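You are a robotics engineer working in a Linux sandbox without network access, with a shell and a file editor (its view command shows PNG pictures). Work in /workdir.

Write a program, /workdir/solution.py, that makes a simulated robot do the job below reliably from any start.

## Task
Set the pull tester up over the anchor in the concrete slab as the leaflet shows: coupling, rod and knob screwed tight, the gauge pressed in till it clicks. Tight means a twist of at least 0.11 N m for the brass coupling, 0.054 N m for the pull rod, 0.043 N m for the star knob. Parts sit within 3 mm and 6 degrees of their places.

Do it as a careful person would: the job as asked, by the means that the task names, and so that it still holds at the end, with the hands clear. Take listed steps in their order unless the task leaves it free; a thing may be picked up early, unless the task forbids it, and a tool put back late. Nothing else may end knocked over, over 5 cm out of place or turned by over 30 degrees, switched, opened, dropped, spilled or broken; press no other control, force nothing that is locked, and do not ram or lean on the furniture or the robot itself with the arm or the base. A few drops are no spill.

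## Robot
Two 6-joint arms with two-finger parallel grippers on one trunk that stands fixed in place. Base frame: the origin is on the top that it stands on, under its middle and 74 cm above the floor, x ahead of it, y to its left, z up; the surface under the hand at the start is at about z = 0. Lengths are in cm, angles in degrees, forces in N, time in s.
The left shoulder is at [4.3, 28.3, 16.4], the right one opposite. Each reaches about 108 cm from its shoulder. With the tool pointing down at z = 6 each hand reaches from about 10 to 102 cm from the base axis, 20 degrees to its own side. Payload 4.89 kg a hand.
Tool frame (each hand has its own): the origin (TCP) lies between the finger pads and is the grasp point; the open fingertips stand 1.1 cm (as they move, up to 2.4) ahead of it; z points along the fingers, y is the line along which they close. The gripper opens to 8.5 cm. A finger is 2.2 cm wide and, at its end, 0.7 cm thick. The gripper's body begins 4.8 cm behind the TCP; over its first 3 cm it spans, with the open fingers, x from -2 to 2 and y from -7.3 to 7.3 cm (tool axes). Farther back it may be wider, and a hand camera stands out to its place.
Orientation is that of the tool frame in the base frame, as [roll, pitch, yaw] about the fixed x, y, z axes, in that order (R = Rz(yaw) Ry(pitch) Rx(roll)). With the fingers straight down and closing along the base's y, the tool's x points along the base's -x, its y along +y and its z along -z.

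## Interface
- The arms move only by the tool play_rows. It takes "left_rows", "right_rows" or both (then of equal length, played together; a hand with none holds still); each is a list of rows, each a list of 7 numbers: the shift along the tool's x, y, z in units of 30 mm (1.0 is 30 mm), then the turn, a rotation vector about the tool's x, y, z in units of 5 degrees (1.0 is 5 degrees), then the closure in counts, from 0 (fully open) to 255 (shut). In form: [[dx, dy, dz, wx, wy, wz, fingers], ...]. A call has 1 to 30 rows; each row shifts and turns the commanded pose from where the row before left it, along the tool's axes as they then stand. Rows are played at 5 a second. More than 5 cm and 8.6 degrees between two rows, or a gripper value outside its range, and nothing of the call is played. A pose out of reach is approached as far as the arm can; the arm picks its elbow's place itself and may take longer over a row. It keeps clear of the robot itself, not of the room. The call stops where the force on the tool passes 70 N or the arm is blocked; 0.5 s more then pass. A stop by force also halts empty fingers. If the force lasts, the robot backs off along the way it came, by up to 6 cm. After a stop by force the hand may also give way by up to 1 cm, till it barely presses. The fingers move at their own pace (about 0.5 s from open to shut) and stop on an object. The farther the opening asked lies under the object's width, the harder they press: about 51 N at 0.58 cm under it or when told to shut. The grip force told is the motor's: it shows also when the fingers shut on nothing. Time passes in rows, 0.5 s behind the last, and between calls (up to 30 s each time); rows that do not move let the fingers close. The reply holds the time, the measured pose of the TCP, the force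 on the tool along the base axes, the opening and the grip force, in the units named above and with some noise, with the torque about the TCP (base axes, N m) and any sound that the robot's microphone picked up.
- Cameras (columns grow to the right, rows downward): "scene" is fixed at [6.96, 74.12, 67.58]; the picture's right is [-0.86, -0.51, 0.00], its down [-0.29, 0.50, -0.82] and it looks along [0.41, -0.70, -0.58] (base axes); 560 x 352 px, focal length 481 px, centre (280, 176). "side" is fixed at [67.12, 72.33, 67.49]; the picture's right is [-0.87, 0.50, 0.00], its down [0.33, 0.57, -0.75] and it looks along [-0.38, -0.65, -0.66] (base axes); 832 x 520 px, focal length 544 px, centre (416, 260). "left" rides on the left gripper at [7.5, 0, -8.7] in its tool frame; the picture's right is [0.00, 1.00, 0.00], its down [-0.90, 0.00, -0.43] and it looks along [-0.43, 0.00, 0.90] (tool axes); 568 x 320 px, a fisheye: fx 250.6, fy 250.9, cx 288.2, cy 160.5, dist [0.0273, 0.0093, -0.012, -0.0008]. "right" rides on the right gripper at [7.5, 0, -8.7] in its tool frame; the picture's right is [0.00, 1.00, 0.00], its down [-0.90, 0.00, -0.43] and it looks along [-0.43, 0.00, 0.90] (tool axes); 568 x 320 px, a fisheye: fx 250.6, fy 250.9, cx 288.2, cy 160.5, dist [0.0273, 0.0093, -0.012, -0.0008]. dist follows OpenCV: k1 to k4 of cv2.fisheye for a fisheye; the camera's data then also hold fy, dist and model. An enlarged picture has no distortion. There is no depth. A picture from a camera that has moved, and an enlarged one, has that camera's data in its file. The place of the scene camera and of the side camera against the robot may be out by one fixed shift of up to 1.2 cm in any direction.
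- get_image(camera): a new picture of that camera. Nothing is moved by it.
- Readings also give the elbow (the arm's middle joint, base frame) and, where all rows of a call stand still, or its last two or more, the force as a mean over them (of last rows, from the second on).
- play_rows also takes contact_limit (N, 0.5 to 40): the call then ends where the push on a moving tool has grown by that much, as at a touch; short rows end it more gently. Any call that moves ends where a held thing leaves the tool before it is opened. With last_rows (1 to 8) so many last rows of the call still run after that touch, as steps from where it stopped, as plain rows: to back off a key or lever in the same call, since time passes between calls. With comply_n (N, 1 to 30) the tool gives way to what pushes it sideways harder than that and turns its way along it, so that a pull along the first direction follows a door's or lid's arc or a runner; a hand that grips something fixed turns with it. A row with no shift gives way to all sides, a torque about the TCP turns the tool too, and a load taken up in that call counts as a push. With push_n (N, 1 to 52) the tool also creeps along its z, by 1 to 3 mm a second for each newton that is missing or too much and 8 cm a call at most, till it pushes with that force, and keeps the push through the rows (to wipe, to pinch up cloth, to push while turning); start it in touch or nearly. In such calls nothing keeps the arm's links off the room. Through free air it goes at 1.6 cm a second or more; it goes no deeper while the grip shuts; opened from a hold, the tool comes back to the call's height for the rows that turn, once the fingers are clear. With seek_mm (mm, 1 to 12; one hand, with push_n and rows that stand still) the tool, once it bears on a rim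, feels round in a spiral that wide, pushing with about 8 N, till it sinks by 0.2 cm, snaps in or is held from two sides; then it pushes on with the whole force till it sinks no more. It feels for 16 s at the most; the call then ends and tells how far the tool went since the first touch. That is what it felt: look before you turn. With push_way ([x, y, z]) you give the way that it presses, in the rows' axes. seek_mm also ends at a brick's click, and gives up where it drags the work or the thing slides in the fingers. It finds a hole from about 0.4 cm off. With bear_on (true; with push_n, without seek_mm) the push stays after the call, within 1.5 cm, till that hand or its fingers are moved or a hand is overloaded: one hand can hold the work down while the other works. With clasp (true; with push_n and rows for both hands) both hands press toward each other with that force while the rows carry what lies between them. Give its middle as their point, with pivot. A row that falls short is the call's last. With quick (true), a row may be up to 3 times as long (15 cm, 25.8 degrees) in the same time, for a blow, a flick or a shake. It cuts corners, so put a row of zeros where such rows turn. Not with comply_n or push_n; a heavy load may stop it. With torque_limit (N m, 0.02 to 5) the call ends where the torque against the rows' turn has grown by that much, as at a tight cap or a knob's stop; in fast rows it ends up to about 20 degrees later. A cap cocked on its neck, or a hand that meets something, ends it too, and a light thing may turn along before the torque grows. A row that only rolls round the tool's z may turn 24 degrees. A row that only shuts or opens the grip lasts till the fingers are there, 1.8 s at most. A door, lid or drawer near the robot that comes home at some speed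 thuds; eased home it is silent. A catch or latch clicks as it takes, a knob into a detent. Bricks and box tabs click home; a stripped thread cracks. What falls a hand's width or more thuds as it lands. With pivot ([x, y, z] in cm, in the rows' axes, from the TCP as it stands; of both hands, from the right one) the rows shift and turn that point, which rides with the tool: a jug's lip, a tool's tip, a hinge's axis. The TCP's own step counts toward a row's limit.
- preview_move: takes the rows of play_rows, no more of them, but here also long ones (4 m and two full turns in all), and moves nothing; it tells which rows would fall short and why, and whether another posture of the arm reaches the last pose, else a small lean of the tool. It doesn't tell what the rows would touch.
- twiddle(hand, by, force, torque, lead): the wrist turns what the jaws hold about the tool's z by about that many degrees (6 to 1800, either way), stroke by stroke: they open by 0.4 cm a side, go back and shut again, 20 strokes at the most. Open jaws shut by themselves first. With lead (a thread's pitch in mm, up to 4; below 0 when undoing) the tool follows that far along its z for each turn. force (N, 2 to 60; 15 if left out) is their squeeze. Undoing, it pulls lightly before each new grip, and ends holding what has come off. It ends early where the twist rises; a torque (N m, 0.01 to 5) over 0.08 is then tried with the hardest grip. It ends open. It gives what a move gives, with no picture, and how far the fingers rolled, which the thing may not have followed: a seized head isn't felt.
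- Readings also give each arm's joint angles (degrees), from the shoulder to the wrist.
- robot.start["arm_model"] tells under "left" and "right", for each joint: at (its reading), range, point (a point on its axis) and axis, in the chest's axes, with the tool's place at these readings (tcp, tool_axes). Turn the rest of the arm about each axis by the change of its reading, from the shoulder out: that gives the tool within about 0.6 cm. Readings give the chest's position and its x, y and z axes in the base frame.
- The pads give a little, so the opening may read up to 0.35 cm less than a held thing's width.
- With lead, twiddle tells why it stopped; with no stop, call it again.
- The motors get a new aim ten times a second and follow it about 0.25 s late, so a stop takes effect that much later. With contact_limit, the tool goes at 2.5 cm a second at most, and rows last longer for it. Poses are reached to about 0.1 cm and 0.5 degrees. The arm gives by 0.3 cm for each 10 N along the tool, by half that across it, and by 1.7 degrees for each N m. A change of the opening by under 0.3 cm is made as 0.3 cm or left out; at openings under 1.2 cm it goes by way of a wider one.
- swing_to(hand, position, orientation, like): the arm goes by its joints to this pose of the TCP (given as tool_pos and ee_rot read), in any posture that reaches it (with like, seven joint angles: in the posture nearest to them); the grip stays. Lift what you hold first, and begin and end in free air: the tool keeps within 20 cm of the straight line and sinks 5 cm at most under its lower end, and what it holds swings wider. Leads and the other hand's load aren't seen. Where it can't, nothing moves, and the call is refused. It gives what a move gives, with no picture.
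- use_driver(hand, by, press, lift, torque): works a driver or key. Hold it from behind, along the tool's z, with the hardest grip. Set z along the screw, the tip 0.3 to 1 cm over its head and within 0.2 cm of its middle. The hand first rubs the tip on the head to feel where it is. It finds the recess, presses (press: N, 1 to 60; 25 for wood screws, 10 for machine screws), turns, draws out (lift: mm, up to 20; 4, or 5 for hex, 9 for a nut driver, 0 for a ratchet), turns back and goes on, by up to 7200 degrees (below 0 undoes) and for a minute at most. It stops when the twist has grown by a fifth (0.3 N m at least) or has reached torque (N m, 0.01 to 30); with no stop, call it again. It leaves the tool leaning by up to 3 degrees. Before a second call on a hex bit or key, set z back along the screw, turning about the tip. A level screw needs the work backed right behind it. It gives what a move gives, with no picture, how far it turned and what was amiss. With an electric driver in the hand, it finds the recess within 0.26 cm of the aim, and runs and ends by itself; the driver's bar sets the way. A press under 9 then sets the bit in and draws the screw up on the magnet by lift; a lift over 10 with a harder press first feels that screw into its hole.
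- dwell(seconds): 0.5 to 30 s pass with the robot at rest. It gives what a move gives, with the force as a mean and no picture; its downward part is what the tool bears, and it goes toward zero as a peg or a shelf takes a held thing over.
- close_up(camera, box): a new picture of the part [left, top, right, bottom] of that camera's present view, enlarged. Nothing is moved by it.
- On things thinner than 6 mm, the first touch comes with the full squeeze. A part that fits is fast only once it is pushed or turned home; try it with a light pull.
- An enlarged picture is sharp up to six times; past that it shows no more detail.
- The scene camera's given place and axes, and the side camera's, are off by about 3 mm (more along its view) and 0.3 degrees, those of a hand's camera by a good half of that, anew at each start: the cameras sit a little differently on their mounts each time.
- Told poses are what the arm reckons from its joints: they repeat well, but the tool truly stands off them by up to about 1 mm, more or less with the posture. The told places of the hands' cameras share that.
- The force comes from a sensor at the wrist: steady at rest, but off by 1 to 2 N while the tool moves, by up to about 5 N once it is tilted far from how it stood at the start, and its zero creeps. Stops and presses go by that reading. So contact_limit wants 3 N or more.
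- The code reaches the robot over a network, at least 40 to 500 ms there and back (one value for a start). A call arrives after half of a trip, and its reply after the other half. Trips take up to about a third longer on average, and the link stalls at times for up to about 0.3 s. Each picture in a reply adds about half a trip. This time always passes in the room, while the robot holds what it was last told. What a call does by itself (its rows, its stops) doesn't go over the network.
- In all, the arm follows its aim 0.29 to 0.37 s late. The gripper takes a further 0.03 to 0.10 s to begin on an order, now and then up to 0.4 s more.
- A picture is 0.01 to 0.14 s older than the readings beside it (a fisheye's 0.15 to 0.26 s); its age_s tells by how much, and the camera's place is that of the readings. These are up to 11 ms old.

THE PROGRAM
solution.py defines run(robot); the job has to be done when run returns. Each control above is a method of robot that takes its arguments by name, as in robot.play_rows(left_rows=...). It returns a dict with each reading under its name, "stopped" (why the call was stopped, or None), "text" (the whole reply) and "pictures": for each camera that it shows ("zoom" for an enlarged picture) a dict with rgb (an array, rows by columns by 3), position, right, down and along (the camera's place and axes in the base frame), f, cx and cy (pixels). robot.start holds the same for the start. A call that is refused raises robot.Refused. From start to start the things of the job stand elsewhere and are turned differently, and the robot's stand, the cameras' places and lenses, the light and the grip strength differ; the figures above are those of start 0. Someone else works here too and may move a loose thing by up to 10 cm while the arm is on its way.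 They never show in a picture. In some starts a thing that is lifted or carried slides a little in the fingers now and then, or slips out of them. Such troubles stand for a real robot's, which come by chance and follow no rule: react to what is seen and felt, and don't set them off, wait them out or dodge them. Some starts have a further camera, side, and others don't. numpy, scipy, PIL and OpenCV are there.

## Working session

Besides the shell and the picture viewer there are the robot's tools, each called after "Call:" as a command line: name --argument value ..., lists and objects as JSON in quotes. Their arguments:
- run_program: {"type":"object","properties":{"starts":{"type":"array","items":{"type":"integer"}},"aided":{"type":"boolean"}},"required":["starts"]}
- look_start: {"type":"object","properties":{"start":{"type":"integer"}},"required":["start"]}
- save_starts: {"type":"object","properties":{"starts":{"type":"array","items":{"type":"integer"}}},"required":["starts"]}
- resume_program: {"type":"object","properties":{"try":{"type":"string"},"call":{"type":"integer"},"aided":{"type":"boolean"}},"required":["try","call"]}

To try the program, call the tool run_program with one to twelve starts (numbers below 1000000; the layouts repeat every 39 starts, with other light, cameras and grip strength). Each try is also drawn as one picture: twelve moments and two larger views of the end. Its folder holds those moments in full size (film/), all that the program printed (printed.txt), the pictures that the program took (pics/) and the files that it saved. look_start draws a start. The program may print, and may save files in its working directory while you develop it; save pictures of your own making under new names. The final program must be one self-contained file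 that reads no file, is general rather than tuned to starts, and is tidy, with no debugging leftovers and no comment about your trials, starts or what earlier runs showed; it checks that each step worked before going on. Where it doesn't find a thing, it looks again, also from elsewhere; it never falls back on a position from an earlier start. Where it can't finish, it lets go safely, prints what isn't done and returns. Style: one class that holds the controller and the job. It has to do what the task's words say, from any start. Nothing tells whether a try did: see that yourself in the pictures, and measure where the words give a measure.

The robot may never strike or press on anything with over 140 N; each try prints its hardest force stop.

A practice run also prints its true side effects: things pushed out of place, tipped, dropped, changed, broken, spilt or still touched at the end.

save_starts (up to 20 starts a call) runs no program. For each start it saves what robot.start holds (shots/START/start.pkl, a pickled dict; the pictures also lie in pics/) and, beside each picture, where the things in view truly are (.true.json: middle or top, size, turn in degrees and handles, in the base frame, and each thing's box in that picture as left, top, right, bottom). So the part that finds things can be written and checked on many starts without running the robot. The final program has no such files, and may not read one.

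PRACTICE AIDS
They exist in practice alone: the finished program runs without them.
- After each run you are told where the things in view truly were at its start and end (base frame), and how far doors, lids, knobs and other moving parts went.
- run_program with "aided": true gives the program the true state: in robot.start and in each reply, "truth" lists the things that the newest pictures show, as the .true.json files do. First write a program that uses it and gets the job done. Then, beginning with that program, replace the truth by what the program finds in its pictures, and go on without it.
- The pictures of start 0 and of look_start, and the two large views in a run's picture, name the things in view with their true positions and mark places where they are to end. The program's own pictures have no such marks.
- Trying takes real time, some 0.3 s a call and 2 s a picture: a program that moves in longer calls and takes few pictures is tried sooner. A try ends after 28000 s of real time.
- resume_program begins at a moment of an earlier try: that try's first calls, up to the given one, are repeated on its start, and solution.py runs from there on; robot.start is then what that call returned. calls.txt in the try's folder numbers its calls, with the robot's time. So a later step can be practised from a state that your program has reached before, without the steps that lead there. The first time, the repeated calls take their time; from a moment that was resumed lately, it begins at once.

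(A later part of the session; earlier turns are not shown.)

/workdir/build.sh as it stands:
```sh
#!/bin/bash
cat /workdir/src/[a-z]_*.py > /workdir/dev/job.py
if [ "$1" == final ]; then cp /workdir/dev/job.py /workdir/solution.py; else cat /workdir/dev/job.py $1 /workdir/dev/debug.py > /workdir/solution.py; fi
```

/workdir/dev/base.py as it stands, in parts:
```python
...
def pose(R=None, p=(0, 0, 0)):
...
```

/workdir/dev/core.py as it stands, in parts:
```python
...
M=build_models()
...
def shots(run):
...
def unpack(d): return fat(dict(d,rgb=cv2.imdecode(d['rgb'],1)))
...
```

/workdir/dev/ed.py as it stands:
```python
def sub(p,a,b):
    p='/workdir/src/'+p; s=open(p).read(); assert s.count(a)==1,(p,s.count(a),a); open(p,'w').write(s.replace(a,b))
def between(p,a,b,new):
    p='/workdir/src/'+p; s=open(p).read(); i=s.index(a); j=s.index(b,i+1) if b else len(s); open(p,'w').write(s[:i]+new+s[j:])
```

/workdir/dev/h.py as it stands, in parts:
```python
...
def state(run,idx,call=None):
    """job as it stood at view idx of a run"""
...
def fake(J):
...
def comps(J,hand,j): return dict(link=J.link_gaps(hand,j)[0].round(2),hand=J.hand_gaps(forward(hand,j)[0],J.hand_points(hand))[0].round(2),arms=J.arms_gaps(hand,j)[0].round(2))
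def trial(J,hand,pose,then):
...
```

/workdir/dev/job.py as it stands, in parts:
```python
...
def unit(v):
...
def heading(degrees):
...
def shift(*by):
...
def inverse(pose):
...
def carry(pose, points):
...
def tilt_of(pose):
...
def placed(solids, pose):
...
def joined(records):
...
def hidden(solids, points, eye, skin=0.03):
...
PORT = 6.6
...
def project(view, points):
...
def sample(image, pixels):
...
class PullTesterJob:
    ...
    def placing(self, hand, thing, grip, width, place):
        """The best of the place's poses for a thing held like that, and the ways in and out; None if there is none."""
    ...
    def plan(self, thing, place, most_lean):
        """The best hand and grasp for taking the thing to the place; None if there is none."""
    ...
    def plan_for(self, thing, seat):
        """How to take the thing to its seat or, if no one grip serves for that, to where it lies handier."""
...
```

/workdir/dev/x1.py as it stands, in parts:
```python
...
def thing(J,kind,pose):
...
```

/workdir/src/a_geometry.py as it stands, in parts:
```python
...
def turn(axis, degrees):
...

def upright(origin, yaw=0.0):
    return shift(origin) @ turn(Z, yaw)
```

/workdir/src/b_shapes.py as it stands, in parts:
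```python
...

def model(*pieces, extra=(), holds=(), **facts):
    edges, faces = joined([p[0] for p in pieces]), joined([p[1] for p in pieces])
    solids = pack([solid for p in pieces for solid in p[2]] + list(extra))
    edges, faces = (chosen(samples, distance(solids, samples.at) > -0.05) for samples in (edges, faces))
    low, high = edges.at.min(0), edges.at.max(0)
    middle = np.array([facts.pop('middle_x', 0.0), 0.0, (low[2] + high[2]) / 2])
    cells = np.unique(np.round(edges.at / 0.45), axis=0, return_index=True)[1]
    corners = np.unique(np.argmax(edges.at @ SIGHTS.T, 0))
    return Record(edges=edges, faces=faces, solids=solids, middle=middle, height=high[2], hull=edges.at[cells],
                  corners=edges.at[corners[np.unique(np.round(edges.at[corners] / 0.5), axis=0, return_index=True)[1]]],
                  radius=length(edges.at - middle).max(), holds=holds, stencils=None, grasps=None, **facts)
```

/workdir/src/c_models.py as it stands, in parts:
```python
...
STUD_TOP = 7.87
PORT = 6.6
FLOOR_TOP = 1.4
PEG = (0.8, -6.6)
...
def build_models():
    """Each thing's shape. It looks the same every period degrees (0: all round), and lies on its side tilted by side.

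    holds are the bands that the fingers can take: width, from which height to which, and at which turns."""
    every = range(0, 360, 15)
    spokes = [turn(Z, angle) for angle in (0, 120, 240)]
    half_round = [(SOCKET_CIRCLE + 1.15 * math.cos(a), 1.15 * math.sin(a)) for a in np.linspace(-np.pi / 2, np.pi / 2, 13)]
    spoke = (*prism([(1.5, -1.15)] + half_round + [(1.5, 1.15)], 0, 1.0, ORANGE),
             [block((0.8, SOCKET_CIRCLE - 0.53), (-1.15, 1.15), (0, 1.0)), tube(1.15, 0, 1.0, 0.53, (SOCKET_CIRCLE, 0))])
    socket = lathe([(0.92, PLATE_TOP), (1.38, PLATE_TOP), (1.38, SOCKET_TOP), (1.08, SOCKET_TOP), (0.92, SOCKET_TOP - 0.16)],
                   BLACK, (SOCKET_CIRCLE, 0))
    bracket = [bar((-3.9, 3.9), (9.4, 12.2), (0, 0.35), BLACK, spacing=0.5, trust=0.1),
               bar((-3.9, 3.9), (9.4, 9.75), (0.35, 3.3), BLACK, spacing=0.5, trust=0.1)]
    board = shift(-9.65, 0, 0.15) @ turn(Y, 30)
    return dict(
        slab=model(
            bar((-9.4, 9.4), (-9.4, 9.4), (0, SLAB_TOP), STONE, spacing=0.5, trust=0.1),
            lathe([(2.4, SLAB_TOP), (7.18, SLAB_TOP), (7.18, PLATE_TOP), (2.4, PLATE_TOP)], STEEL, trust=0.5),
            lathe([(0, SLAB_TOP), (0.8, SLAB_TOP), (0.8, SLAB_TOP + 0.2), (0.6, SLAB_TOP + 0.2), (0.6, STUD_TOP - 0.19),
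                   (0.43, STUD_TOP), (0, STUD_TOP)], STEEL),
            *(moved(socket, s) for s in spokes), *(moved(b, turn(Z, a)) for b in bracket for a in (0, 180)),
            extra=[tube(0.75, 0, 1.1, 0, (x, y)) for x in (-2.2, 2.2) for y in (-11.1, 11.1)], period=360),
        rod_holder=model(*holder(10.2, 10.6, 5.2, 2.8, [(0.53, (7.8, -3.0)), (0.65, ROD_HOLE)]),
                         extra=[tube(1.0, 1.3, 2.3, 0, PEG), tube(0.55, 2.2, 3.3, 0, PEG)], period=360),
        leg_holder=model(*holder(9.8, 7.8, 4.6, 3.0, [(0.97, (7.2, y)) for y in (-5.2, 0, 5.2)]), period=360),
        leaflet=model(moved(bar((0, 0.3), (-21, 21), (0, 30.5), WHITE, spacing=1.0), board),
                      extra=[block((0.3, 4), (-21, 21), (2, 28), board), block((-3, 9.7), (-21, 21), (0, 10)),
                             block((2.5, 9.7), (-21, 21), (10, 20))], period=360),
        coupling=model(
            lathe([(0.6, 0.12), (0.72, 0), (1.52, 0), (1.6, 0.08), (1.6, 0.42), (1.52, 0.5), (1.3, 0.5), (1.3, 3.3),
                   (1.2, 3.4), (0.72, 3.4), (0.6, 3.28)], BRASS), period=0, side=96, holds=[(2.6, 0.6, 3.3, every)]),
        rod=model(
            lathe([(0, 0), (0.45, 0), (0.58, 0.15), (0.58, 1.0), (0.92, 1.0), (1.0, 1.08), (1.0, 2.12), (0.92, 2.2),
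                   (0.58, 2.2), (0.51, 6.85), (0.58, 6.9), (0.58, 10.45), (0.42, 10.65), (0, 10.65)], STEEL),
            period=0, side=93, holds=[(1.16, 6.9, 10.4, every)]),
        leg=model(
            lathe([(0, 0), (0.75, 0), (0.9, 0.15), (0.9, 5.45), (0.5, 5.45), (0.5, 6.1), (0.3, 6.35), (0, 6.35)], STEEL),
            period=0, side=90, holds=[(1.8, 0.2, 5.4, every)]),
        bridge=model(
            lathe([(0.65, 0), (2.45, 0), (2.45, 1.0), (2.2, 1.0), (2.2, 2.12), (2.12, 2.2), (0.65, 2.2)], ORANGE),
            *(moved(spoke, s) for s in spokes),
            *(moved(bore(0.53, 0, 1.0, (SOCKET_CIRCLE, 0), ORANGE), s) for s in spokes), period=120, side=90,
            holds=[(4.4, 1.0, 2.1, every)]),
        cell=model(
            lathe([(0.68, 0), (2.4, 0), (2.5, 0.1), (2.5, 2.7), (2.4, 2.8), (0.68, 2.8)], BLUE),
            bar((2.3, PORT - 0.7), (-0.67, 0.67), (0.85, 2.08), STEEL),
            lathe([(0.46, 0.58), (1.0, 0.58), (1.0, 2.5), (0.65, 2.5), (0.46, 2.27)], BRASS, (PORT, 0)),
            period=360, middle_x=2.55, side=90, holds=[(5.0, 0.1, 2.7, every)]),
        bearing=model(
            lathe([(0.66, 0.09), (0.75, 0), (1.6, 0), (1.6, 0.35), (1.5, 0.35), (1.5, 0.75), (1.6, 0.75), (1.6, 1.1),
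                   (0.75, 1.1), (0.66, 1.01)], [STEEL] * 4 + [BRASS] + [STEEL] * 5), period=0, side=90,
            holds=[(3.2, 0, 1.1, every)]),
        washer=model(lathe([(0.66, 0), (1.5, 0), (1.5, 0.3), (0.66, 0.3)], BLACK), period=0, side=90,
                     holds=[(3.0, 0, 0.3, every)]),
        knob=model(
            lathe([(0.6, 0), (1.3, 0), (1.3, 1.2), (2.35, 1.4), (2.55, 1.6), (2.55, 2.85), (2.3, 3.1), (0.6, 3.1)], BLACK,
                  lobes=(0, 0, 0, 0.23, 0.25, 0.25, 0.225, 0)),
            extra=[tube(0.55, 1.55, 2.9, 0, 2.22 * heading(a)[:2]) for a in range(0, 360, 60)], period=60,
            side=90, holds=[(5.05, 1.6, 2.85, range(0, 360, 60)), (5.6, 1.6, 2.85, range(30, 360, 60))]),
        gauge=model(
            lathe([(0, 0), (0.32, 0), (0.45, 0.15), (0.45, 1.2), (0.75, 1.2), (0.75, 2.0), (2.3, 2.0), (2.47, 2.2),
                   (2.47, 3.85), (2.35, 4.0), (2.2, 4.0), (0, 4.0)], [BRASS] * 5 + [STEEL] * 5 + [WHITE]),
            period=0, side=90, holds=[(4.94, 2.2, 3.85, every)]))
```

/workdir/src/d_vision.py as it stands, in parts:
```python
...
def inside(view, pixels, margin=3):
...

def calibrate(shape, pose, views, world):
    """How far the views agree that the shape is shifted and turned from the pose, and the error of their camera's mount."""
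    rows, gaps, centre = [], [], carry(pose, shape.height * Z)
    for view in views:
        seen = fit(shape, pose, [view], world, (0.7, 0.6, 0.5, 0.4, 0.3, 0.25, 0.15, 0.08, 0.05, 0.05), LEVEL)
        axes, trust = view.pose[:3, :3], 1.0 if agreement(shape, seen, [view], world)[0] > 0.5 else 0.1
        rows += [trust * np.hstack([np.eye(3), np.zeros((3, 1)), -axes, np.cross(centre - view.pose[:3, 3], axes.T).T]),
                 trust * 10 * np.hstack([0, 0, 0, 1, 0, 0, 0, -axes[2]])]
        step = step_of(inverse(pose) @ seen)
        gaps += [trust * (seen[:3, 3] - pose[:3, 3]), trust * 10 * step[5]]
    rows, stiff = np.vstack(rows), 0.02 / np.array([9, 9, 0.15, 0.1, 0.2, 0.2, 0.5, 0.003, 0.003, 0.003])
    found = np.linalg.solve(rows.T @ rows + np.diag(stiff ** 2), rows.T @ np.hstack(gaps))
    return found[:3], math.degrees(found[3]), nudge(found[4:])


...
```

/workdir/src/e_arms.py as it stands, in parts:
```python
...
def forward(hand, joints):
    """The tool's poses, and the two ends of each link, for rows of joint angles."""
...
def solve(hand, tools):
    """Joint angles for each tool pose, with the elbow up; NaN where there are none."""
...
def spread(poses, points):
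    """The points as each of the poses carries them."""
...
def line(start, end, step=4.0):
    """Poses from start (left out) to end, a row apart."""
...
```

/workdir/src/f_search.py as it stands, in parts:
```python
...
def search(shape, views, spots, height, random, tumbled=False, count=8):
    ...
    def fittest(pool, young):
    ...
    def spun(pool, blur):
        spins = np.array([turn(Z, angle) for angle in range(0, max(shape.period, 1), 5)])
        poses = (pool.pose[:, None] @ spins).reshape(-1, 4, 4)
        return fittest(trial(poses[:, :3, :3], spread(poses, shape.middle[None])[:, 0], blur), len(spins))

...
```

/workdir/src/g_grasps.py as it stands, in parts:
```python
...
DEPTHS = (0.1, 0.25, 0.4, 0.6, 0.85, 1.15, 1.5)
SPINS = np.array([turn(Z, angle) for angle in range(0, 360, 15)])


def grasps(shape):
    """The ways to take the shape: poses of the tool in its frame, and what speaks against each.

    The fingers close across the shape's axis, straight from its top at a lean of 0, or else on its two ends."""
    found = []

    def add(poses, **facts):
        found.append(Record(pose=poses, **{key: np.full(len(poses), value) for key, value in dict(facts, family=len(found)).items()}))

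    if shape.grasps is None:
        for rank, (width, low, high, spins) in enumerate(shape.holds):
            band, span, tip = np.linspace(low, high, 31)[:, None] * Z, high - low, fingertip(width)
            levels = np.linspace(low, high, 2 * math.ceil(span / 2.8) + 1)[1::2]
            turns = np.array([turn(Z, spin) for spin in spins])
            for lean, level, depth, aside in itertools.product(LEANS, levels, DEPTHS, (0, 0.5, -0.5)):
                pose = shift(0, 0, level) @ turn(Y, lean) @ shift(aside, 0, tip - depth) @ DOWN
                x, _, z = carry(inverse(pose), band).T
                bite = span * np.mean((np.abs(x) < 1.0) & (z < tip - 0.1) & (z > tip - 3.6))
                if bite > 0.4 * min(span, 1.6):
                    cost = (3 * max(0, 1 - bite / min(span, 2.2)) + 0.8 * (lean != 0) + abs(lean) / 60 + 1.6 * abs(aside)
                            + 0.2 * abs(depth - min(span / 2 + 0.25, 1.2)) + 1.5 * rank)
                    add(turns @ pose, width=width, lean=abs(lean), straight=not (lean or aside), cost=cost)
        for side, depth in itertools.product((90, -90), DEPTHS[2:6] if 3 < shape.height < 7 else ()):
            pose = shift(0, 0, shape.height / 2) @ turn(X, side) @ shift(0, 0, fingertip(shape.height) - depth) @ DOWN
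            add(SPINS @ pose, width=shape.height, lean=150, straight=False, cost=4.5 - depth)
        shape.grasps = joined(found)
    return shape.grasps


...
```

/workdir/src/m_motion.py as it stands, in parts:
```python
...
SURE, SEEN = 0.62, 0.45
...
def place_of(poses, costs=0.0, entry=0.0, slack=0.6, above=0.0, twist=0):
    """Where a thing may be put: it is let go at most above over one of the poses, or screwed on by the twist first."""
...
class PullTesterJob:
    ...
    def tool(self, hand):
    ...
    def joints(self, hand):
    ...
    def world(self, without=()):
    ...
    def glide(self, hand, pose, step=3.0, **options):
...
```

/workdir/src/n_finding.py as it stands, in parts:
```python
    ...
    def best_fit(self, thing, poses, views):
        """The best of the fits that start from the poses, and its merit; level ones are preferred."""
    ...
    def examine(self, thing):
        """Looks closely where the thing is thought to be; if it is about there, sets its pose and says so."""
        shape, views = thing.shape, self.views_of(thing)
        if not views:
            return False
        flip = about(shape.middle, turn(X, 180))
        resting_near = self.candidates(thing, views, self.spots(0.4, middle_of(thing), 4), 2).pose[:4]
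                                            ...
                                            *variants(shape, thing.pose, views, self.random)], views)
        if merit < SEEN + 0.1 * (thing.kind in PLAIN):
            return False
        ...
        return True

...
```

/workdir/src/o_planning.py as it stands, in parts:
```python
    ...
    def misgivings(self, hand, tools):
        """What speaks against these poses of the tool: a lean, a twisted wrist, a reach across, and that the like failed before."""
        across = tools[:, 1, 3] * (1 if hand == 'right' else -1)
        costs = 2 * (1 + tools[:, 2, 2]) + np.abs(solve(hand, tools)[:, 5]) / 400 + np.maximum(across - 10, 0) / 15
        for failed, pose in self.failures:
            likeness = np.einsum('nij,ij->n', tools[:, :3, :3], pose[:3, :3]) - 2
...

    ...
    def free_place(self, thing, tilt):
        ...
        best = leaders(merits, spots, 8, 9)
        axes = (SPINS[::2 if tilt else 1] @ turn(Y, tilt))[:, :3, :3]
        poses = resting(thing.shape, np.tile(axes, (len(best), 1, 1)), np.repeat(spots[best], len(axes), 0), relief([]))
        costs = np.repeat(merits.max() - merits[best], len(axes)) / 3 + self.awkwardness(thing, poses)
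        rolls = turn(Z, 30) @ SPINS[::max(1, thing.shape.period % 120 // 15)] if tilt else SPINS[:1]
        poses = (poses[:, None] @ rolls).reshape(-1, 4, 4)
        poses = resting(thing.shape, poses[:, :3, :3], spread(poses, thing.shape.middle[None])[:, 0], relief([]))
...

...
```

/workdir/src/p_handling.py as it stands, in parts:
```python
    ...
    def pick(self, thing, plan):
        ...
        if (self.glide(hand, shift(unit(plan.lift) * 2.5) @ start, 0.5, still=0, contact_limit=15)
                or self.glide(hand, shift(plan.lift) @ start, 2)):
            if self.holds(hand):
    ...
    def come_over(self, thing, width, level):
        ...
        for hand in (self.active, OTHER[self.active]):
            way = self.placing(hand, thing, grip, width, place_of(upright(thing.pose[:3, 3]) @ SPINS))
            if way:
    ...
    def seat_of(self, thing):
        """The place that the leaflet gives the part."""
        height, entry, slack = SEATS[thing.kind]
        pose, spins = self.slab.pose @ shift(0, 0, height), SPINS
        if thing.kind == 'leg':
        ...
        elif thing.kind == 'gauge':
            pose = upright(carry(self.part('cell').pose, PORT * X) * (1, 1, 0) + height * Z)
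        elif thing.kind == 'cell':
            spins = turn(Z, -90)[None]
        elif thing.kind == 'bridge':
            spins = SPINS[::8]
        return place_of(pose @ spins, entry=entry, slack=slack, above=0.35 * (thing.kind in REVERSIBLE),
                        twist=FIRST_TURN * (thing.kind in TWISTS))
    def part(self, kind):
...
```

View /workdir/v/a.png

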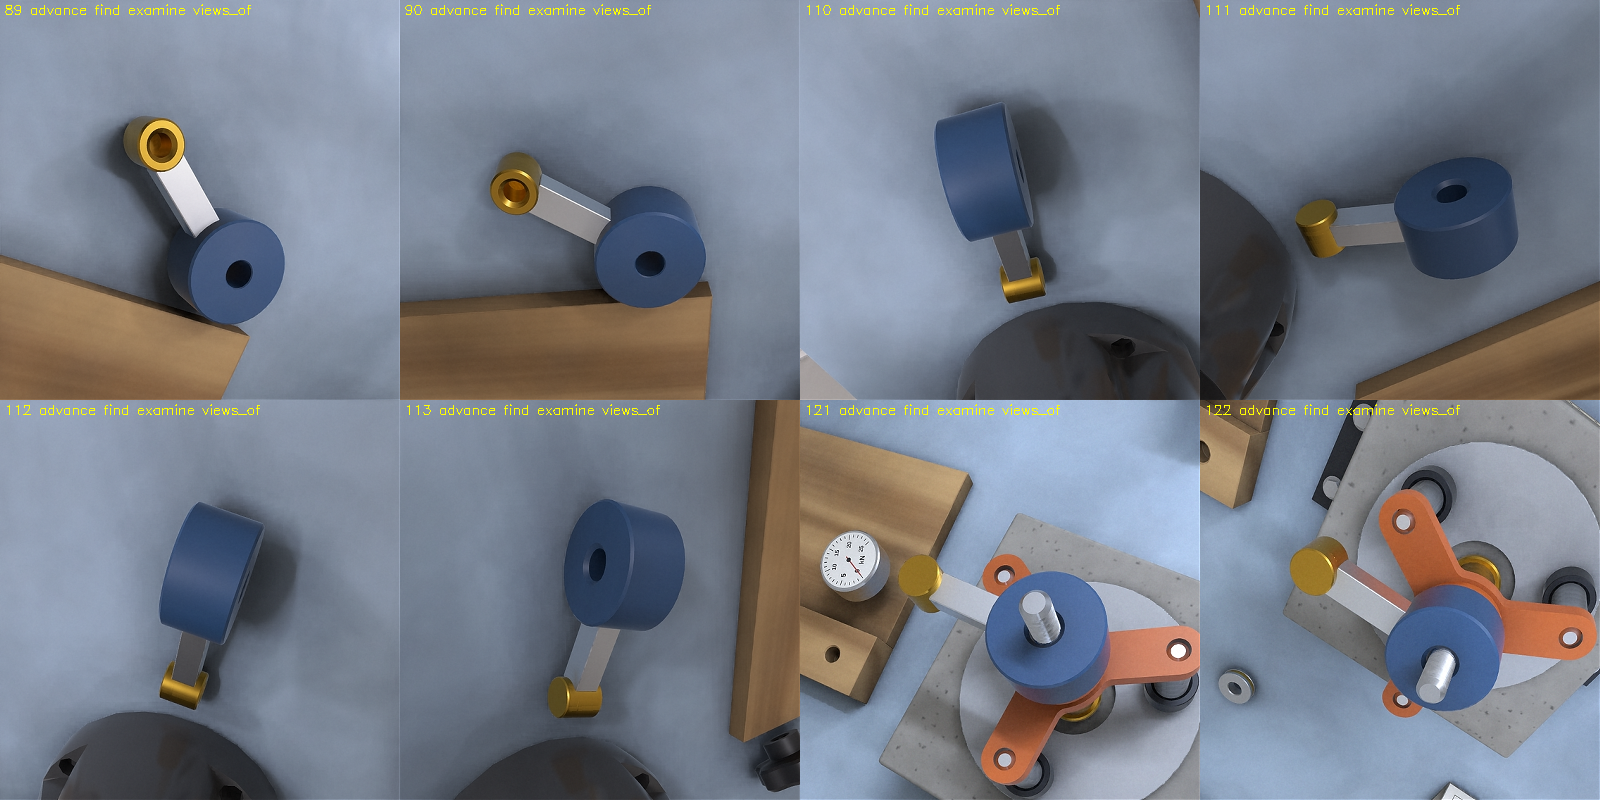

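```bash
cd /workdir && cat > dev/t20.py <<'E'
from core import *
cell=M['cell']
disc=np.array([r*heading(a) for r in (0.15,0.35,0.55,0.75) for a in range(0,360,30)])
def ends(P,v):
    out=[]
    for z,side in ((2.5,1),(0.58,-1)):
        pts=carry(P,disc+(PORT,0,z)); f=side*P[:3,2]@unit(v.pose[:3,3]-pts[0])
        if f>0.15:
            L=sample(v.light,project(v,pts)[0]).mean(-1)
            out.append(f'{"T" if side>0 else "B"}{f:.2f}:{L.std()/L.mean():.3f}')
    return ' '.join(out) or '-'
for run in sorted(glob.glob('/workdir/runs/02[2-6]*')):
    r=run.split('/')[-1]; S=shots(r); line=r
    for l in open(run+'/log.txt'):
        if 'examine cell v' in l and 'True' in l:
            a,n=map(int,l.split(' v')[1].split()[0].split('+'))
            if a+n>=len(S): continue
            P=dict(S[a+n]['things'])['cell']
            if P is None: continue
            line+=' | '+' '.join(ends(P,unpack(S[i])) for i in range(a,a+n))
    print(line[:200])
E
python dev/t20.py
```

```text
022_start10 | T0.82:0.211 T0.82:0.225 | T0.87:0.178 T0.80:0.197 | T0.83:0.206 T0.73:0.239
022_start11 | T0.81:0.203 T0.90:0.131 | B0.81:0.197 B0.87:0.210 | T0.81:0.212 T0.88:0.228 | T0.86:0.166 T0.81:0.182 | T0.82:0.195 T0.87:0.212
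022_start13 | T0.89:0.196 T0.95:0.147 | T0.86:0.203 T0.94:0.293 | T0.96:0.169 T0.87:0.268
022_start14 | T0.94:0.166 T0.87:0.176 | T0.87:0.212 T0.81:0.201 | T0.87:0.278 T0.94:0.157
022_start15 | T0.86:0.180 T0.91:0.154 | T0.91:0.187 T0.88:0.151 | T0.91:0.189 T0.88:0.145 | T0.87:0.196 T0.94:0.318 | T0.87:0.285 T0.94:0.128
022_start3 | T0.89:0.142 T0.86:0.176 | T0.80:0.210 T0.87:0.197 | T0.84:0.196 T0.86:0.217
022_start6 | T0.83:0.245 T0.81:0.233 | T0.87:0.233 T0.80:0.235 | T0.83:0.248 T0.74:0.275
022_start8 | T0.86:0.379 T0.95:0.139 | T0.94:0.338 T0.87:0.182 | T0.86:0.280 T0.94:0.142
023_start12 | T0.82:0.224 T0.80:0.224 | T0.87:0.240 T0.80:0.218 | T0.83:0.235 T0.95:0.208
023_start16 | T0.86:0.208 T0.87:0.176 | T0.86:0.179 T0.88:0.164 | T0.87:0.203 T0.94:0.310 | T0.87:0.293 T0.94:0.161
023_start17 | T0.94:0.278 T0.86:0.183 | T0.86:0.168 T0.91:0.317 | T0.83:0.212 T0.95:0.170
023_start18 | T0.81:0.123 T0.51:0.336 | T0.86:0.193 T0.80:0.202 | T0.83:0.206 T0.95:0.179
023_start19 | T0.88:0.235 T0.86:0.188 | T0.80:0.184 T0.86:0.194 | T0.87:0.276 T0.94:0.153
023_start41 | T0.90:0.197 T0.90:0.215 | T0.94:0.321 T0.81:0.219 | T0.83:0.216 T0.94:0.145
023_start43 | T0.87:0.343 T0.80:0.209 | T0.87:0.210 T0.80:0.201 | T0.83:0.214 T0.73:0.255
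023_start47 | T0.80:0.173 T0.82:0.272 | T0.94:0.304 T0.81:0.227 | T0.87:0.309 T0.94:0.166
023_start54 | T0.86:0.213 T0.91:0.165 | T0.86:0.166 T0.94:0.325 | T0.96:0.196 T0.86:0.292
023_start9 | T0.81:0.187 T0.92:0.156 | T0.87:0.215 T0.80:0.218 | B0.83:0.199 B0.87:0.203Traceback (most recent call last):
  File "/workdir/dev/t20.py", line 13, in <module>
    r=run.split('/')[-1]; S=shots(r); line=r
                            ~~~~~^^^
  File "/workdir/dev/core.py", line 80, in shots
    out=[]; f=open(rundir(run)+'/views.pkl','rb')
              ~~~~^^^^^^^^^^^^^^^^^^^^^^^^^^^^^^^
FileNotFoundError: [Errno 2] No such file or directory: '/workdir/runs/024_start16/views.pkl'
```

```bash
cd /workdir && grep -n "cell" runs/022_start11/log.txt | cut -c1-170 | head -20; grep -n "cell" runs/023_start9/log.txt | cut -c1-170 | head; sed -i "s#02\[2-6\]\*#026*#" dev/t20.py; python dev/t20.py
```

```text
9: candidates cell  <16.24 17.36 0.00 t0 y-57>0.51  
88:install cell t778 #259
89: examine cell v79+2 True <16.22 17.40 -0.03 t0 y-58> m0.78 
90: plan cell @<32.04 10.49 14.62 t0 y-90> 50  l cost0.9 lean0 g<0.00 0.00 2.65 t180 y-150> sp1.3 st6.5 lift[0.00 0.00 8.00]  
91: pick cell t786 #263
92:  confirm cell v81+1 <16.24 17.39 -0.03 t0 y-58>  
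97: examine cell v84+2 True <32.07 10.49 17.47 t180 y-90> m0.77 
98: plan cell @<37.10 58.00 6.68 t90 y90> 155  l cost5.2 lean130 g<-0.92 -0.25 0.60 t50 y15> sp1.3 st5.0 lift[0.00 0.00 8.00]  cpu152
99: pick cell t836 #287
100:  confirm cell v86+1 <32.12 10.53 17.47 t180 y-90>  
105: examine cell v89+2 True <42.75 58.11 0.04 t0 y-98> m0.70 
106: plan cell @<32.04 10.49 14.62 t0 y-90> 50  l cost0.2 lean0 g<0.00 0.00 2.35 t180 y-45> sp1.3 st8.0 lift[0.00 0.00 8.00]  
107: pick cell t914 #310
108:  confirm cell v91+1 <42.78 58.07 0.04 t0 y-98>  
113: examine cell v94+2 True <32.06 10.55 14.59 t1 y-90> m0.73 
149: examine cell v117+2 True <32.07 10.56 14.61 t1 y-90> m0.68 
9: candidates cell  <22.88 -33.42 1.42 t1 y-162>0.51  
86:install cell t777 #248
87: examine cell v71+2 True <22.82 -33.40 1.42 t0 y-162> m0.80 
88: plan cell @<32.00 -4.48 14.62 t0 y-90> 50  l cost1.7 lean0 g<0.00 0.00 2.35 t180 y-135> sp1.3 st6.5 lift[0.00 0.00 8.00]  
89: pick cell t791 #253
90:  confirm cell v73+1 <22.82 -33.41 1.42 t0 y-162>  
95: examine cell v76+2 True <31.97 -4.45 14.61 t1 y-89> m0.78 
131: examine cell v99+2 True <31.97 -4.49 17.45 t180 y-89> m0.79 
026_start39
026_start40 | T0.91:0.198 T0.81:0.204 | T0.45:0.259 T0.20:0.098 | T0.20:0.114 T0.45:0.253 | B0.42:0.270 - | - B0.48:0.312 | B0.48:0.307 - | - B0.48:0.310
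026_start42 | T0.87:0.213 T0.88:0.328 | T0.80:0.221 T0.87:0.188 | B0.87:0.259 B0.79:0.221
026_start45
026_start51
026_start56 | T0.94:0.290 T0.90:0.170 | - T0.50:0.006 | - T0.50:0.004 | B0.27:0.166 T0.25:0.004 | B0.26:0.134 T0.25:0.004 | T0.80:0.004 T0.87:0.005 | T0.83:0.009 T0.77:0.003
026_start57 | T0.65:0.361 T0.81:0.192 | T0.81:0.228 T0.83:0.207 | B0.86:0.225 B0.84:0.205
026_start58 | T0.87:0.250 T0.85:0.175 | T0.79:0.212 T0.86:0.177 | T0.82:0.239 T0.86:0.181
```

```bash
cd /workdir && grep -nE "examine.* t1[0-9][0-9] y" runs/02[123]_*/log.txt | cut -c1-150; echo; for d in runs/02[23]_*; do echo -n "$(basename $d):$(grep -c '^ pick.* t[0-9]' $d/log.txt) "; done; echo; grep -h "examine" runs/02[23]_*/log.txt | grep -c True;  grep  "examine" runs/02[23]_*/log.txt | grep False | cut -c1-150
```

```text
runs/021_start11/log.txt:17: examine gauge v27+2 True <45.83 -31.31 3.95 t180 y-166> m0.77 
runs/021_start11/log.txt:134: examine gauge v107+2 True <45.80 -31.32 4.02 t180 y42> m0.56 
runs/021_start5/log.txt:172: examine cell v120+2 True <26.96 5.56 17.38 t180 y-90> m0.75 
runs/022_start11/log.txt:18: examine gauge v29+2 True <45.80 -31.32 4.01 t180 y-119> m0.66 
runs/022_start11/log.txt:97: examine cell v84+2 True <32.07 10.49 17.47 t180 y-90> m0.77 
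runs/022_start11/log.txt:150: examine gauge v119+2 True <45.79 -31.32 3.98 t180 y-32> m0.69 
runs/022_start8/log.txt:158: examine knob v116+2 True <33.56 -30.74 3.05 t180 y-15> m0.64 
runs/022_start8/log.txt:167: examine knob v122+2 True <42.20 -13.07 3.11 t180 y4> m0.73 
runs/023_start9/log.txt:131: examine cell v99+2 True <31.97 -4.49 17.45 t180 y-89> m0.79 

022_start10:13 022_start11:14 022_start13:12 022_start14:13 022_start15:13 022_start3:11 022_start6:12 022_start8:19 023_start12:11 023_start16:12 023_start17:12 023_start18:12 023_start19:11 023_start41:13 023_start43:11 023_start47:12 023_start54:11 023_start9:11 
473
runs/022_start8/log.txt: examine coupling v39+2 False <43.08 -12.07 -0.05 t0 y168> m0.01<44.71 -12.20 -0.06 t0 y-47> 
```

```bash
cd /workdir && cat > /tmp/e.py <<'E'
import sys; sys.path.insert(0,'/workdir/dev')
from ed import *
sub('d_vision.py','''def calibrate(shape''','''def mouth_votes(cell, pose, views, world):
    """Above 0 if the views show the mouth of the cell's port where the pose has it; the port's other end is plain."""
    disc = np.array([PORT * X + radius * heading(angle) for radius in (0.15, 0.35, 0.55, 0.75) for angle in range(0, 360, 30)])
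    votes = 0.0
    for view, level, side in ((view, *end) for view in views for end in zip(PORT_ENDS, (-1, 1))):
        points, eye = carry(pose, disc + level * Z), view.pose[:3, 3]
        pixels, facing = project(view, points)[0], side * pose[:3, 2] @ unit(eye - points[0])
        solids = joined([world, view.blockers, placed(cell.solids, pose)])
        if facing > 0.2 and inside(view, pixels).all() and not hidden(solids, points, eye).any():
            light = sample(view.light, pixels).mean(-1)
            votes += side * facing * np.sign(light.std() / light.mean() - 0.05)
    return votes


def calibrate(shape''')
sub('c_models.py','PORT = 6.6\n','PORT, PORT_ENDS = 6.6, (0.58, 2.5)\n')
sub('n_finding.py','''        if merit < SEEN + 0.1''','''        if thing.kind == 'cell' and mouth_votes(shape, pose, views, self.world([thing])) < 0:
            pose, merit = self.best_fit(thing, [pose @ flip], views)
        if merit < SEEN + 0.1''')
sub('p_handling.py','''or self.glide(hand, shift(plan.lift) @ start, 2)):''','''or self.glide(hand, shift(plan.lift) @ start, 2, contact_limit=25)):''')
E
python /tmp/e.py && ./build.sh && cat dev/t12.py && cat > dev/t21.py <<'E'
from h import *
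J=state('026_start56',111,380); t=J.part('cell'); t.pose=dict(shots('026_start56')[112]['things'])['cell']; fake(J)
p=J.plan(t,J.seat_of(t),50); tool=t.pose@p.grasp; print(p.hand,p.cost,p.stand)
trial(J,p.hand,tool@shift(0,0,-p.stand),[tool,shift(p.lift)@tool])
E
python dev/t21.py
```

```text
from h import *
import re
for run in sys.argv[1:]:
    L=open(rundir(run)+'/log.txt').read().split('\n')
    for i,l in enumerate(L):
        if 'no free way' in l and 'pick' in l:
            k=l.split()[1]; call=int(L[i-1].split('#')[1]); v=int(re.search(r' v(\d+)\+',L[i+2]).group(1)); J=state(run,v,call); fake(J); t=J.part(k)
            J.active='left' if ' l cost' in L[i-2] else 'right'
            t0=time.process_time(); p=J.plan_for(t,J.seat_of(t)); T=t.pose@p.grasp; print(run,k,t.pose[:3,3],p.hand,p.cost,p.stand,time.process_time()-t0)
            q=solve(p.hand,[T,T@shift(0,0,-p.stand),shift(p.lift)@T])
            print('  parks',[(J.arms_gaps(p.hand,q,pk).min().round(1),J.clearance(OTHER[p.hand],pk,True)[0].round(1)) for pk in PARKS])
            trial(J,p.hand,T@shift(0,0,-p.stand),[T,shift(p.lift)@T])
right 4.573780224841865 12.0
   follow left 20 [  0. -20.  70.  50.  90.   0.] maxz 57.0
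   follow right 12 [  0. -20.  70.  50.  90.   0.] maxz 64.0
   follow left 1 [  0. -20.  70.  50.  90.   0.] maxz 57.0
   follow right 1 [  0. -20.  70.  50.  90.   0.] maxz 57.0
   the right arm has no free way start [  0. -20.  70.  50.  90.   0.] {'link': np.float64(2.19), 'hand': np.float64(3.0), 'arms': np.float64(9.5)} goal [103.  -6. 134.  92. 122. 121.] {'link': np.float64(3.5), 'hand': np.float64(3.0), 'arms': np.float64(9.5)} other [  0. -20.  70.  50.  90.   0.]
```

```bash
cd /workdir && cat >> dev/t21.py <<'E'
g=solve(p.hand,tool@shift(0,0,-p.stand))[0]; s=J.joints('right')
for k in np.linspace(0,1,11): j=g+(s-g)*k; print(j.round(),comps(J,'right',j),forward('right',j)[0][0,:3,3].round())
for r in (5,10,16,22,29):
    j=solve('right',shift(0,0,r)@tool@shift(0,0,-p.stand))[0]; print(r,j.round(),None if np.isnan(j).any() else comps(J,'right',j))
E
python dev/t21.py | tail -16 | sed 's/np.float64//g'
```

```text
[103.  -6. 134.  92. 122. 121.] {'link': (3.5), 'hand': (3.0), 'arms': (9.5)} [  1. -21.  12.]
[ 93.  -7. 128.  87. 119. 109.] {'link': (-14.47), 'hand': (3.0), 'arms': (9.5)} [  3. -17.  15.]
[ 83.  -8. 121.  83. 116.  97.] {'link': (-16.26), 'hand': (3.0), 'arms': (9.5)} [  7. -14.  19.]
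[ 72. -10. 115.  79. 113.  85.] {'link': (3.5), 'hand': (3.0), 'arms': (9.5)} [ 11. -12.  24.]
[ 62. -11. 109.  75. 109.  72.] {'link': (3.5), 'hand': (3.0), 'arms': (9.5)} [ 16. -12.  28.]
[ 52. -13. 102.  71. 106.  60.] {'link': (3.5), 'hand': (3.0), 'arms': (9.5)} [ 21. -13.  33.]
[ 41. -14.  96.  67. 103.  48.] {'link': (3.5), 'hand': (3.0), 'arms': (9.5)} [ 25. -15.  38.]
[ 31. -16.  89.  62. 100.  36.] {'link': (3.5), 'hand': (3.0), 'arms': (9.5)} [ 28. -18.  43.]
[ 21. -17.  83.  58.  96.  24.] {'link': (3.5), 'hand': (3.0), 'arms': (9.5)} [ 30. -21.  48.]
[ 10. -19.  76.  54.  93.  12.] {'link': (3.0), 'hand': (3.0), 'arms': (9.5)} [ 31. -25.  53.]
[  0. -20.  70.  50.  90.   0.] {'link': (2.19), 'hand': (3.0), 'arms': (9.5)} [ 31. -29.  57.]
5 [103. -11. 130.  82. 122. 121.] {'link': (2.94), 'hand': (3.0), 'arms': (9.5)}
10 [103. -14. 124.  73. 122. 121.] {'link': (0.49), 'hand': (3.0), 'arms': (9.5)}
16 [103. -17. 117.  63. 122. 121.] {'link': (-1.21), 'hand': (3.0), 'arms': (9.5)}
22 [103. -17. 108.  54. 122. 121.] {'link': (-1.8), 'hand': (3.0), 'arms': (9.5)}
29 [103. -17.  98.  44. 122. 121.] {'link': (-1.33), 'hand': (3.0), 'arms': (9.5)}
```

```bash
cd /workdir && cat > /tmp/e.py <<'E'
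import sys,re; sys.path.insert(0,'/workdir/dev')
from ed import *
sub('o_planning.py','''        across = tools[:, 1, 3] * (1 if hand == 'right' else -1)
        costs = 2 * (1 + tools[:, 2, 2]) + np.abs(solve(hand, tools)[:, 5]) / 400 + np.maximum(across - 10, 0) / 15
''','''        across, joints = tools[:, 1, 3] * (1 if hand == 'right' else -1), solve(hand, tools)
        costs = (2 * (1 + tools[:, 2, 2]) + np.abs(joints[:, 5]) / 400 + np.maximum(across - 10, 0) / 15
                 + np.maximum(joints[:, 0] - 80, 0) / 5)
''')
sub('o_planning.py','''        rolls = turn(Z, 30) @ SPINS[::max(1, thing.shape.period % 120 // 15)] if tilt else SPINS[:1]
''','''        rolls = thing.shape.rolls if 45 < tilt < 135 else SPINS
''')
sub('o_planning.py','''        axes = (SPINS[::2 if tilt else 1] @ turn(Y, tilt))[:, :3, :3]
''','''        axes = (SPINS[::2 if tilt else 1] @ turn(Y, tilt))[:, :3, :3]
''')
sub('o_planning.py','''        rolls = thing.shape.rolls if 45 < tilt < 135 else SPINS
''','''        rolls = thing.shape.rolls if 45 < tilt < 135 else SPINS[:None if tilt else 1]
''')
sub('g_grasps.py','''SPINS = np.array([turn(Z, angle) for angle in range(0, 360, 15)])
''','')
sub('a_geometry.py','''def upright(origin, yaw=0.0):
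    return shift(origin) @ turn(Z, yaw)
''','''def spins(*angles):
    return np.array([turn(Z, angle) for angle in angles])


SPINS = spins(*range(0, 360, 15))
''')
sub('g_grasps.py','''(width, low, high, spins) in''','''(width, low, high, turns) in''')
sub('g_grasps.py','''            turns = np.array([turn(Z, spin) for spin in spins])
''','''            off_centre = turns[0, :3, 3].any()
''')
sub('g_grasps.py','''+ 1.5 * rank)
                    add(turns @ pose, width=width, lean=abs(lean), straight=not (lean or aside), cost=cost)''','''+ 1.5 * rank + 3 * off_centre)
                    add(turns @ pose, width=width, lean=max(abs(lean), 55 * off_centre), straight=not (lean or aside), cost=cost)''')
sub('f_search.py','''        spins = np.array([turn(Z, angle) for angle in range(0, max(shape.period, 1), 5)])
        poses = (pool.pose[:, None] @ spins).reshape(-1, 4, 4)
        return fittest(trial(poses[:, :3, :3], spread(poses, shape.middle[None])[:, 0], blur), len(spins))''','''        turns = spins(*range(0, max(shape.period, 1), 5))
        poses = (pool.pose[:, None] @ turns).reshape(-1, 4, 4)
        return fittest(trial(poses[:, :3, :3], spread(poses, shape.middle[None])[:, 0], blur), len(turns))''')
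s=open('/workdir/src/c_models.py').read()
s=s.replace("    every = range(0, 360, 15)\n","").replace(", every)",", SPINS)")
s=s.replace("spokes = [turn(Z, angle) for angle in (0, 120, 240)]","spokes = spins(0, 120, 240)")
s=s.replace("""period=120, side=90,
            holds=[(4.4, 1.0, 2.1, SPINS)]),""","""
            period=120, side=72, rolls=spins(60, 180, 300),
            holds=[(4.4, 1.0, 2.1, SPINS), (2.3, 0, 1.0, np.vstack([s @ shift(4.7, 0, 0) @ spins(0, 180) for s in spokes]))]),""").replace("for s in spokes), \n","for s in spokes),\n")
s=s.replace("""period=360, middle_x=2.55, side=90, holds=[(5.0, 0.1, 2.7, SPINS)]),""","""period=360, middle_x=2.55, side=90, rolls=spins(77, -77),
            holds=[(5.0, 0.1, 2.7, SPINS), (2.0, *PORT_ENDS, shift(PORT, 0, 0) @ spins(0, 180))]),""")
s=s.replace("""side=90, holds=[(5.05, 1.6, 2.85, range(0, 360, 60)), (5.6, 1.6, 2.85, range(30, 360, 60))]),""","""side=90, rolls=SPINS[2::4], holds=[(5.05, 1.6, 2.85, SPINS[::4]), (5.6, 1.6, 2.85, SPINS[2::4])]),""")
s=s.replace('''It looks the same every period degrees (0: all round), and lies on its side tilted by side.

    holds are the bands that the fingers can take: width, from which height to which, and at which turns."""''','''It looks the same every period degrees (0: all round).

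    It is laid on its side tilted by side, after one of the rolls about its axis. holds are the bands that
    the fingers can take: width, from which height to which, and at which turns and places."""''')
open('/workdir/src/c_models.py','w').write(s)
sub('b_shapes.py','extra=(), holds=(), **facts','extra=(), holds=(), rolls=SPINS, middle_x=0.0, **facts')
sub('b_shapes.py',"facts.pop('middle_x', 0.0), 0.0","middle_x, 0.0")
sub('b_shapes.py',"holds=holds, stencils","holds=holds, rolls=rolls, stencils")
sub('p_handling.py',"place_of(upright(thing.pose[:3, 3]) @ SPINS)","place_of(shift(thing.pose[:3, 3]) @ SPINS)")
sub('p_handling.py',"pose = upright(carry(","pose = shift(carry(")
sub('p_handling.py',"pose, spins = self.slab.pose @ shift(0, 0, height), SPINS","pose, turns = self.slab.pose @ shift(0, 0, height), SPINS")
sub('p_handling.py',"spins = turn(Z, -90)[None]","turns = spins(-90)")
sub('p_handling.py',"spins = SPINS[::8]","turns = spins(0, 120, 240)")
sub('p_handling.py',"place_of(pose @ spins,","place_of(pose @ turns,")
E
python /tmp/e.py && grep -n "upright(" src/*; echo "
def upright(origin, yaw=0.0): return shift(origin) @ turn(Z, yaw)" >> dev/core.py; ./build.sh; for s in 39 45 51 40; do grep -n "examine" runs/026_start$s/log.txt | tail -1 | cut -c1-120; done
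```

```text
113: examine bridge v88+2 True <7.56 11.18 2.17 t180 y-154> m0.55 
141: examine bridge v104+2 True <4.13 8.11 2.24 t180 y-155> m0.53 
117: examine bridge v87+2 True <16.98 10.79 2.17 t180 y139> m0.56 
159: examine cell v105+2 True <28.53 -7.98 2.39 t89 y-81> m0.73 
```

```bash
cd /workdir && cat > dev/t22.py <<'E'
from t11 import *
def chain2(run,idx,k):
    J=state(run,idx); t=J.part(k); seat=J.seat_of(t); out=f'{run} {k} {t.pose[:3,3].round()}'
    for i in range(4):
        t0=time.process_time(); p=J.plan_for(t,seat)
        if p is None: out+=' NONE'; break
        w=J.placing(p.hand,t,inverse(p.grasp),p.width,p.place); t.pose=w.pose
        out+=f' | {p.hand[0]}{p.cost:.1f} L{p.lean} w{p.width} -> {w.pose[:3,3].round()} up{w.pose[:3,2].round(1)} {time.process_time()-t0:.0f}s'
        if k=='bridge' and 60<tilt_of(t.pose)<80: t.pose=shift(*t.pose[:2,3],0)
        if p.place is seat: break
    print(out,flush=True)
A=(('026_start39',89,'bridge'),('026_start45',105,'bridge'),('026_start51',88,'bridge'),('026_start40',106,'cell'))
for a in A[int(sys.argv[1])::2]: chain2(*a)
E
(timeout 550 python dev/t22.py 0 & timeout 550 python dev/t22.py 1; wait)
```

```text
026_start45 bridge [4. 8. 2.] | l9.9 L180 w2.3 -> [51. -9.  2.] up[-0. -0. -1.] 21s | r12.9 L130 w2.3 -> [42. -7.  4.] up[-0.5  0.8  0.3] 19s | r0.8 L0 w4.4 -> [22.  0. 12.] up[0. 0. 1.] 0s
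026_start39 bridge [ 8. 11.  2.] | r8.5 L155 w2.3 -> [ 58. -19.   2.] up[-0.  0. -1.] 21s | r11.7 L130 w2.3 -> [14. -7.  4.] up[-0.5  0.8  0.3] 38s | r0.8 L0 w4.4 -> [32.  1. 12.] up[0. 0. 1.] 0s
026_start40 cell [29. -8.  2.] | l8.9 L55 w2.0 -> [12. -4.  0.] up[0. 0. 1.] 26s | r0.2 L0 w5.0 -> [32.  6. 15.] up[0. 0. 1.] 0s
026_start51 bridge [17. 11.  2.] | l12.4 L130 w2.3 -> [39. 40.  4.] up[-0.5  0.8  0.3] 23s | l1.2 L0 w4.4 -> [32.  1. 12.] up[0. 0. 1.] 1s
```

```bash
cd /workdir && ./build.sh dev/x4.py && python -c "import ast;ast.parse(open('solution.py').read())"
```

```text
(no output)
```

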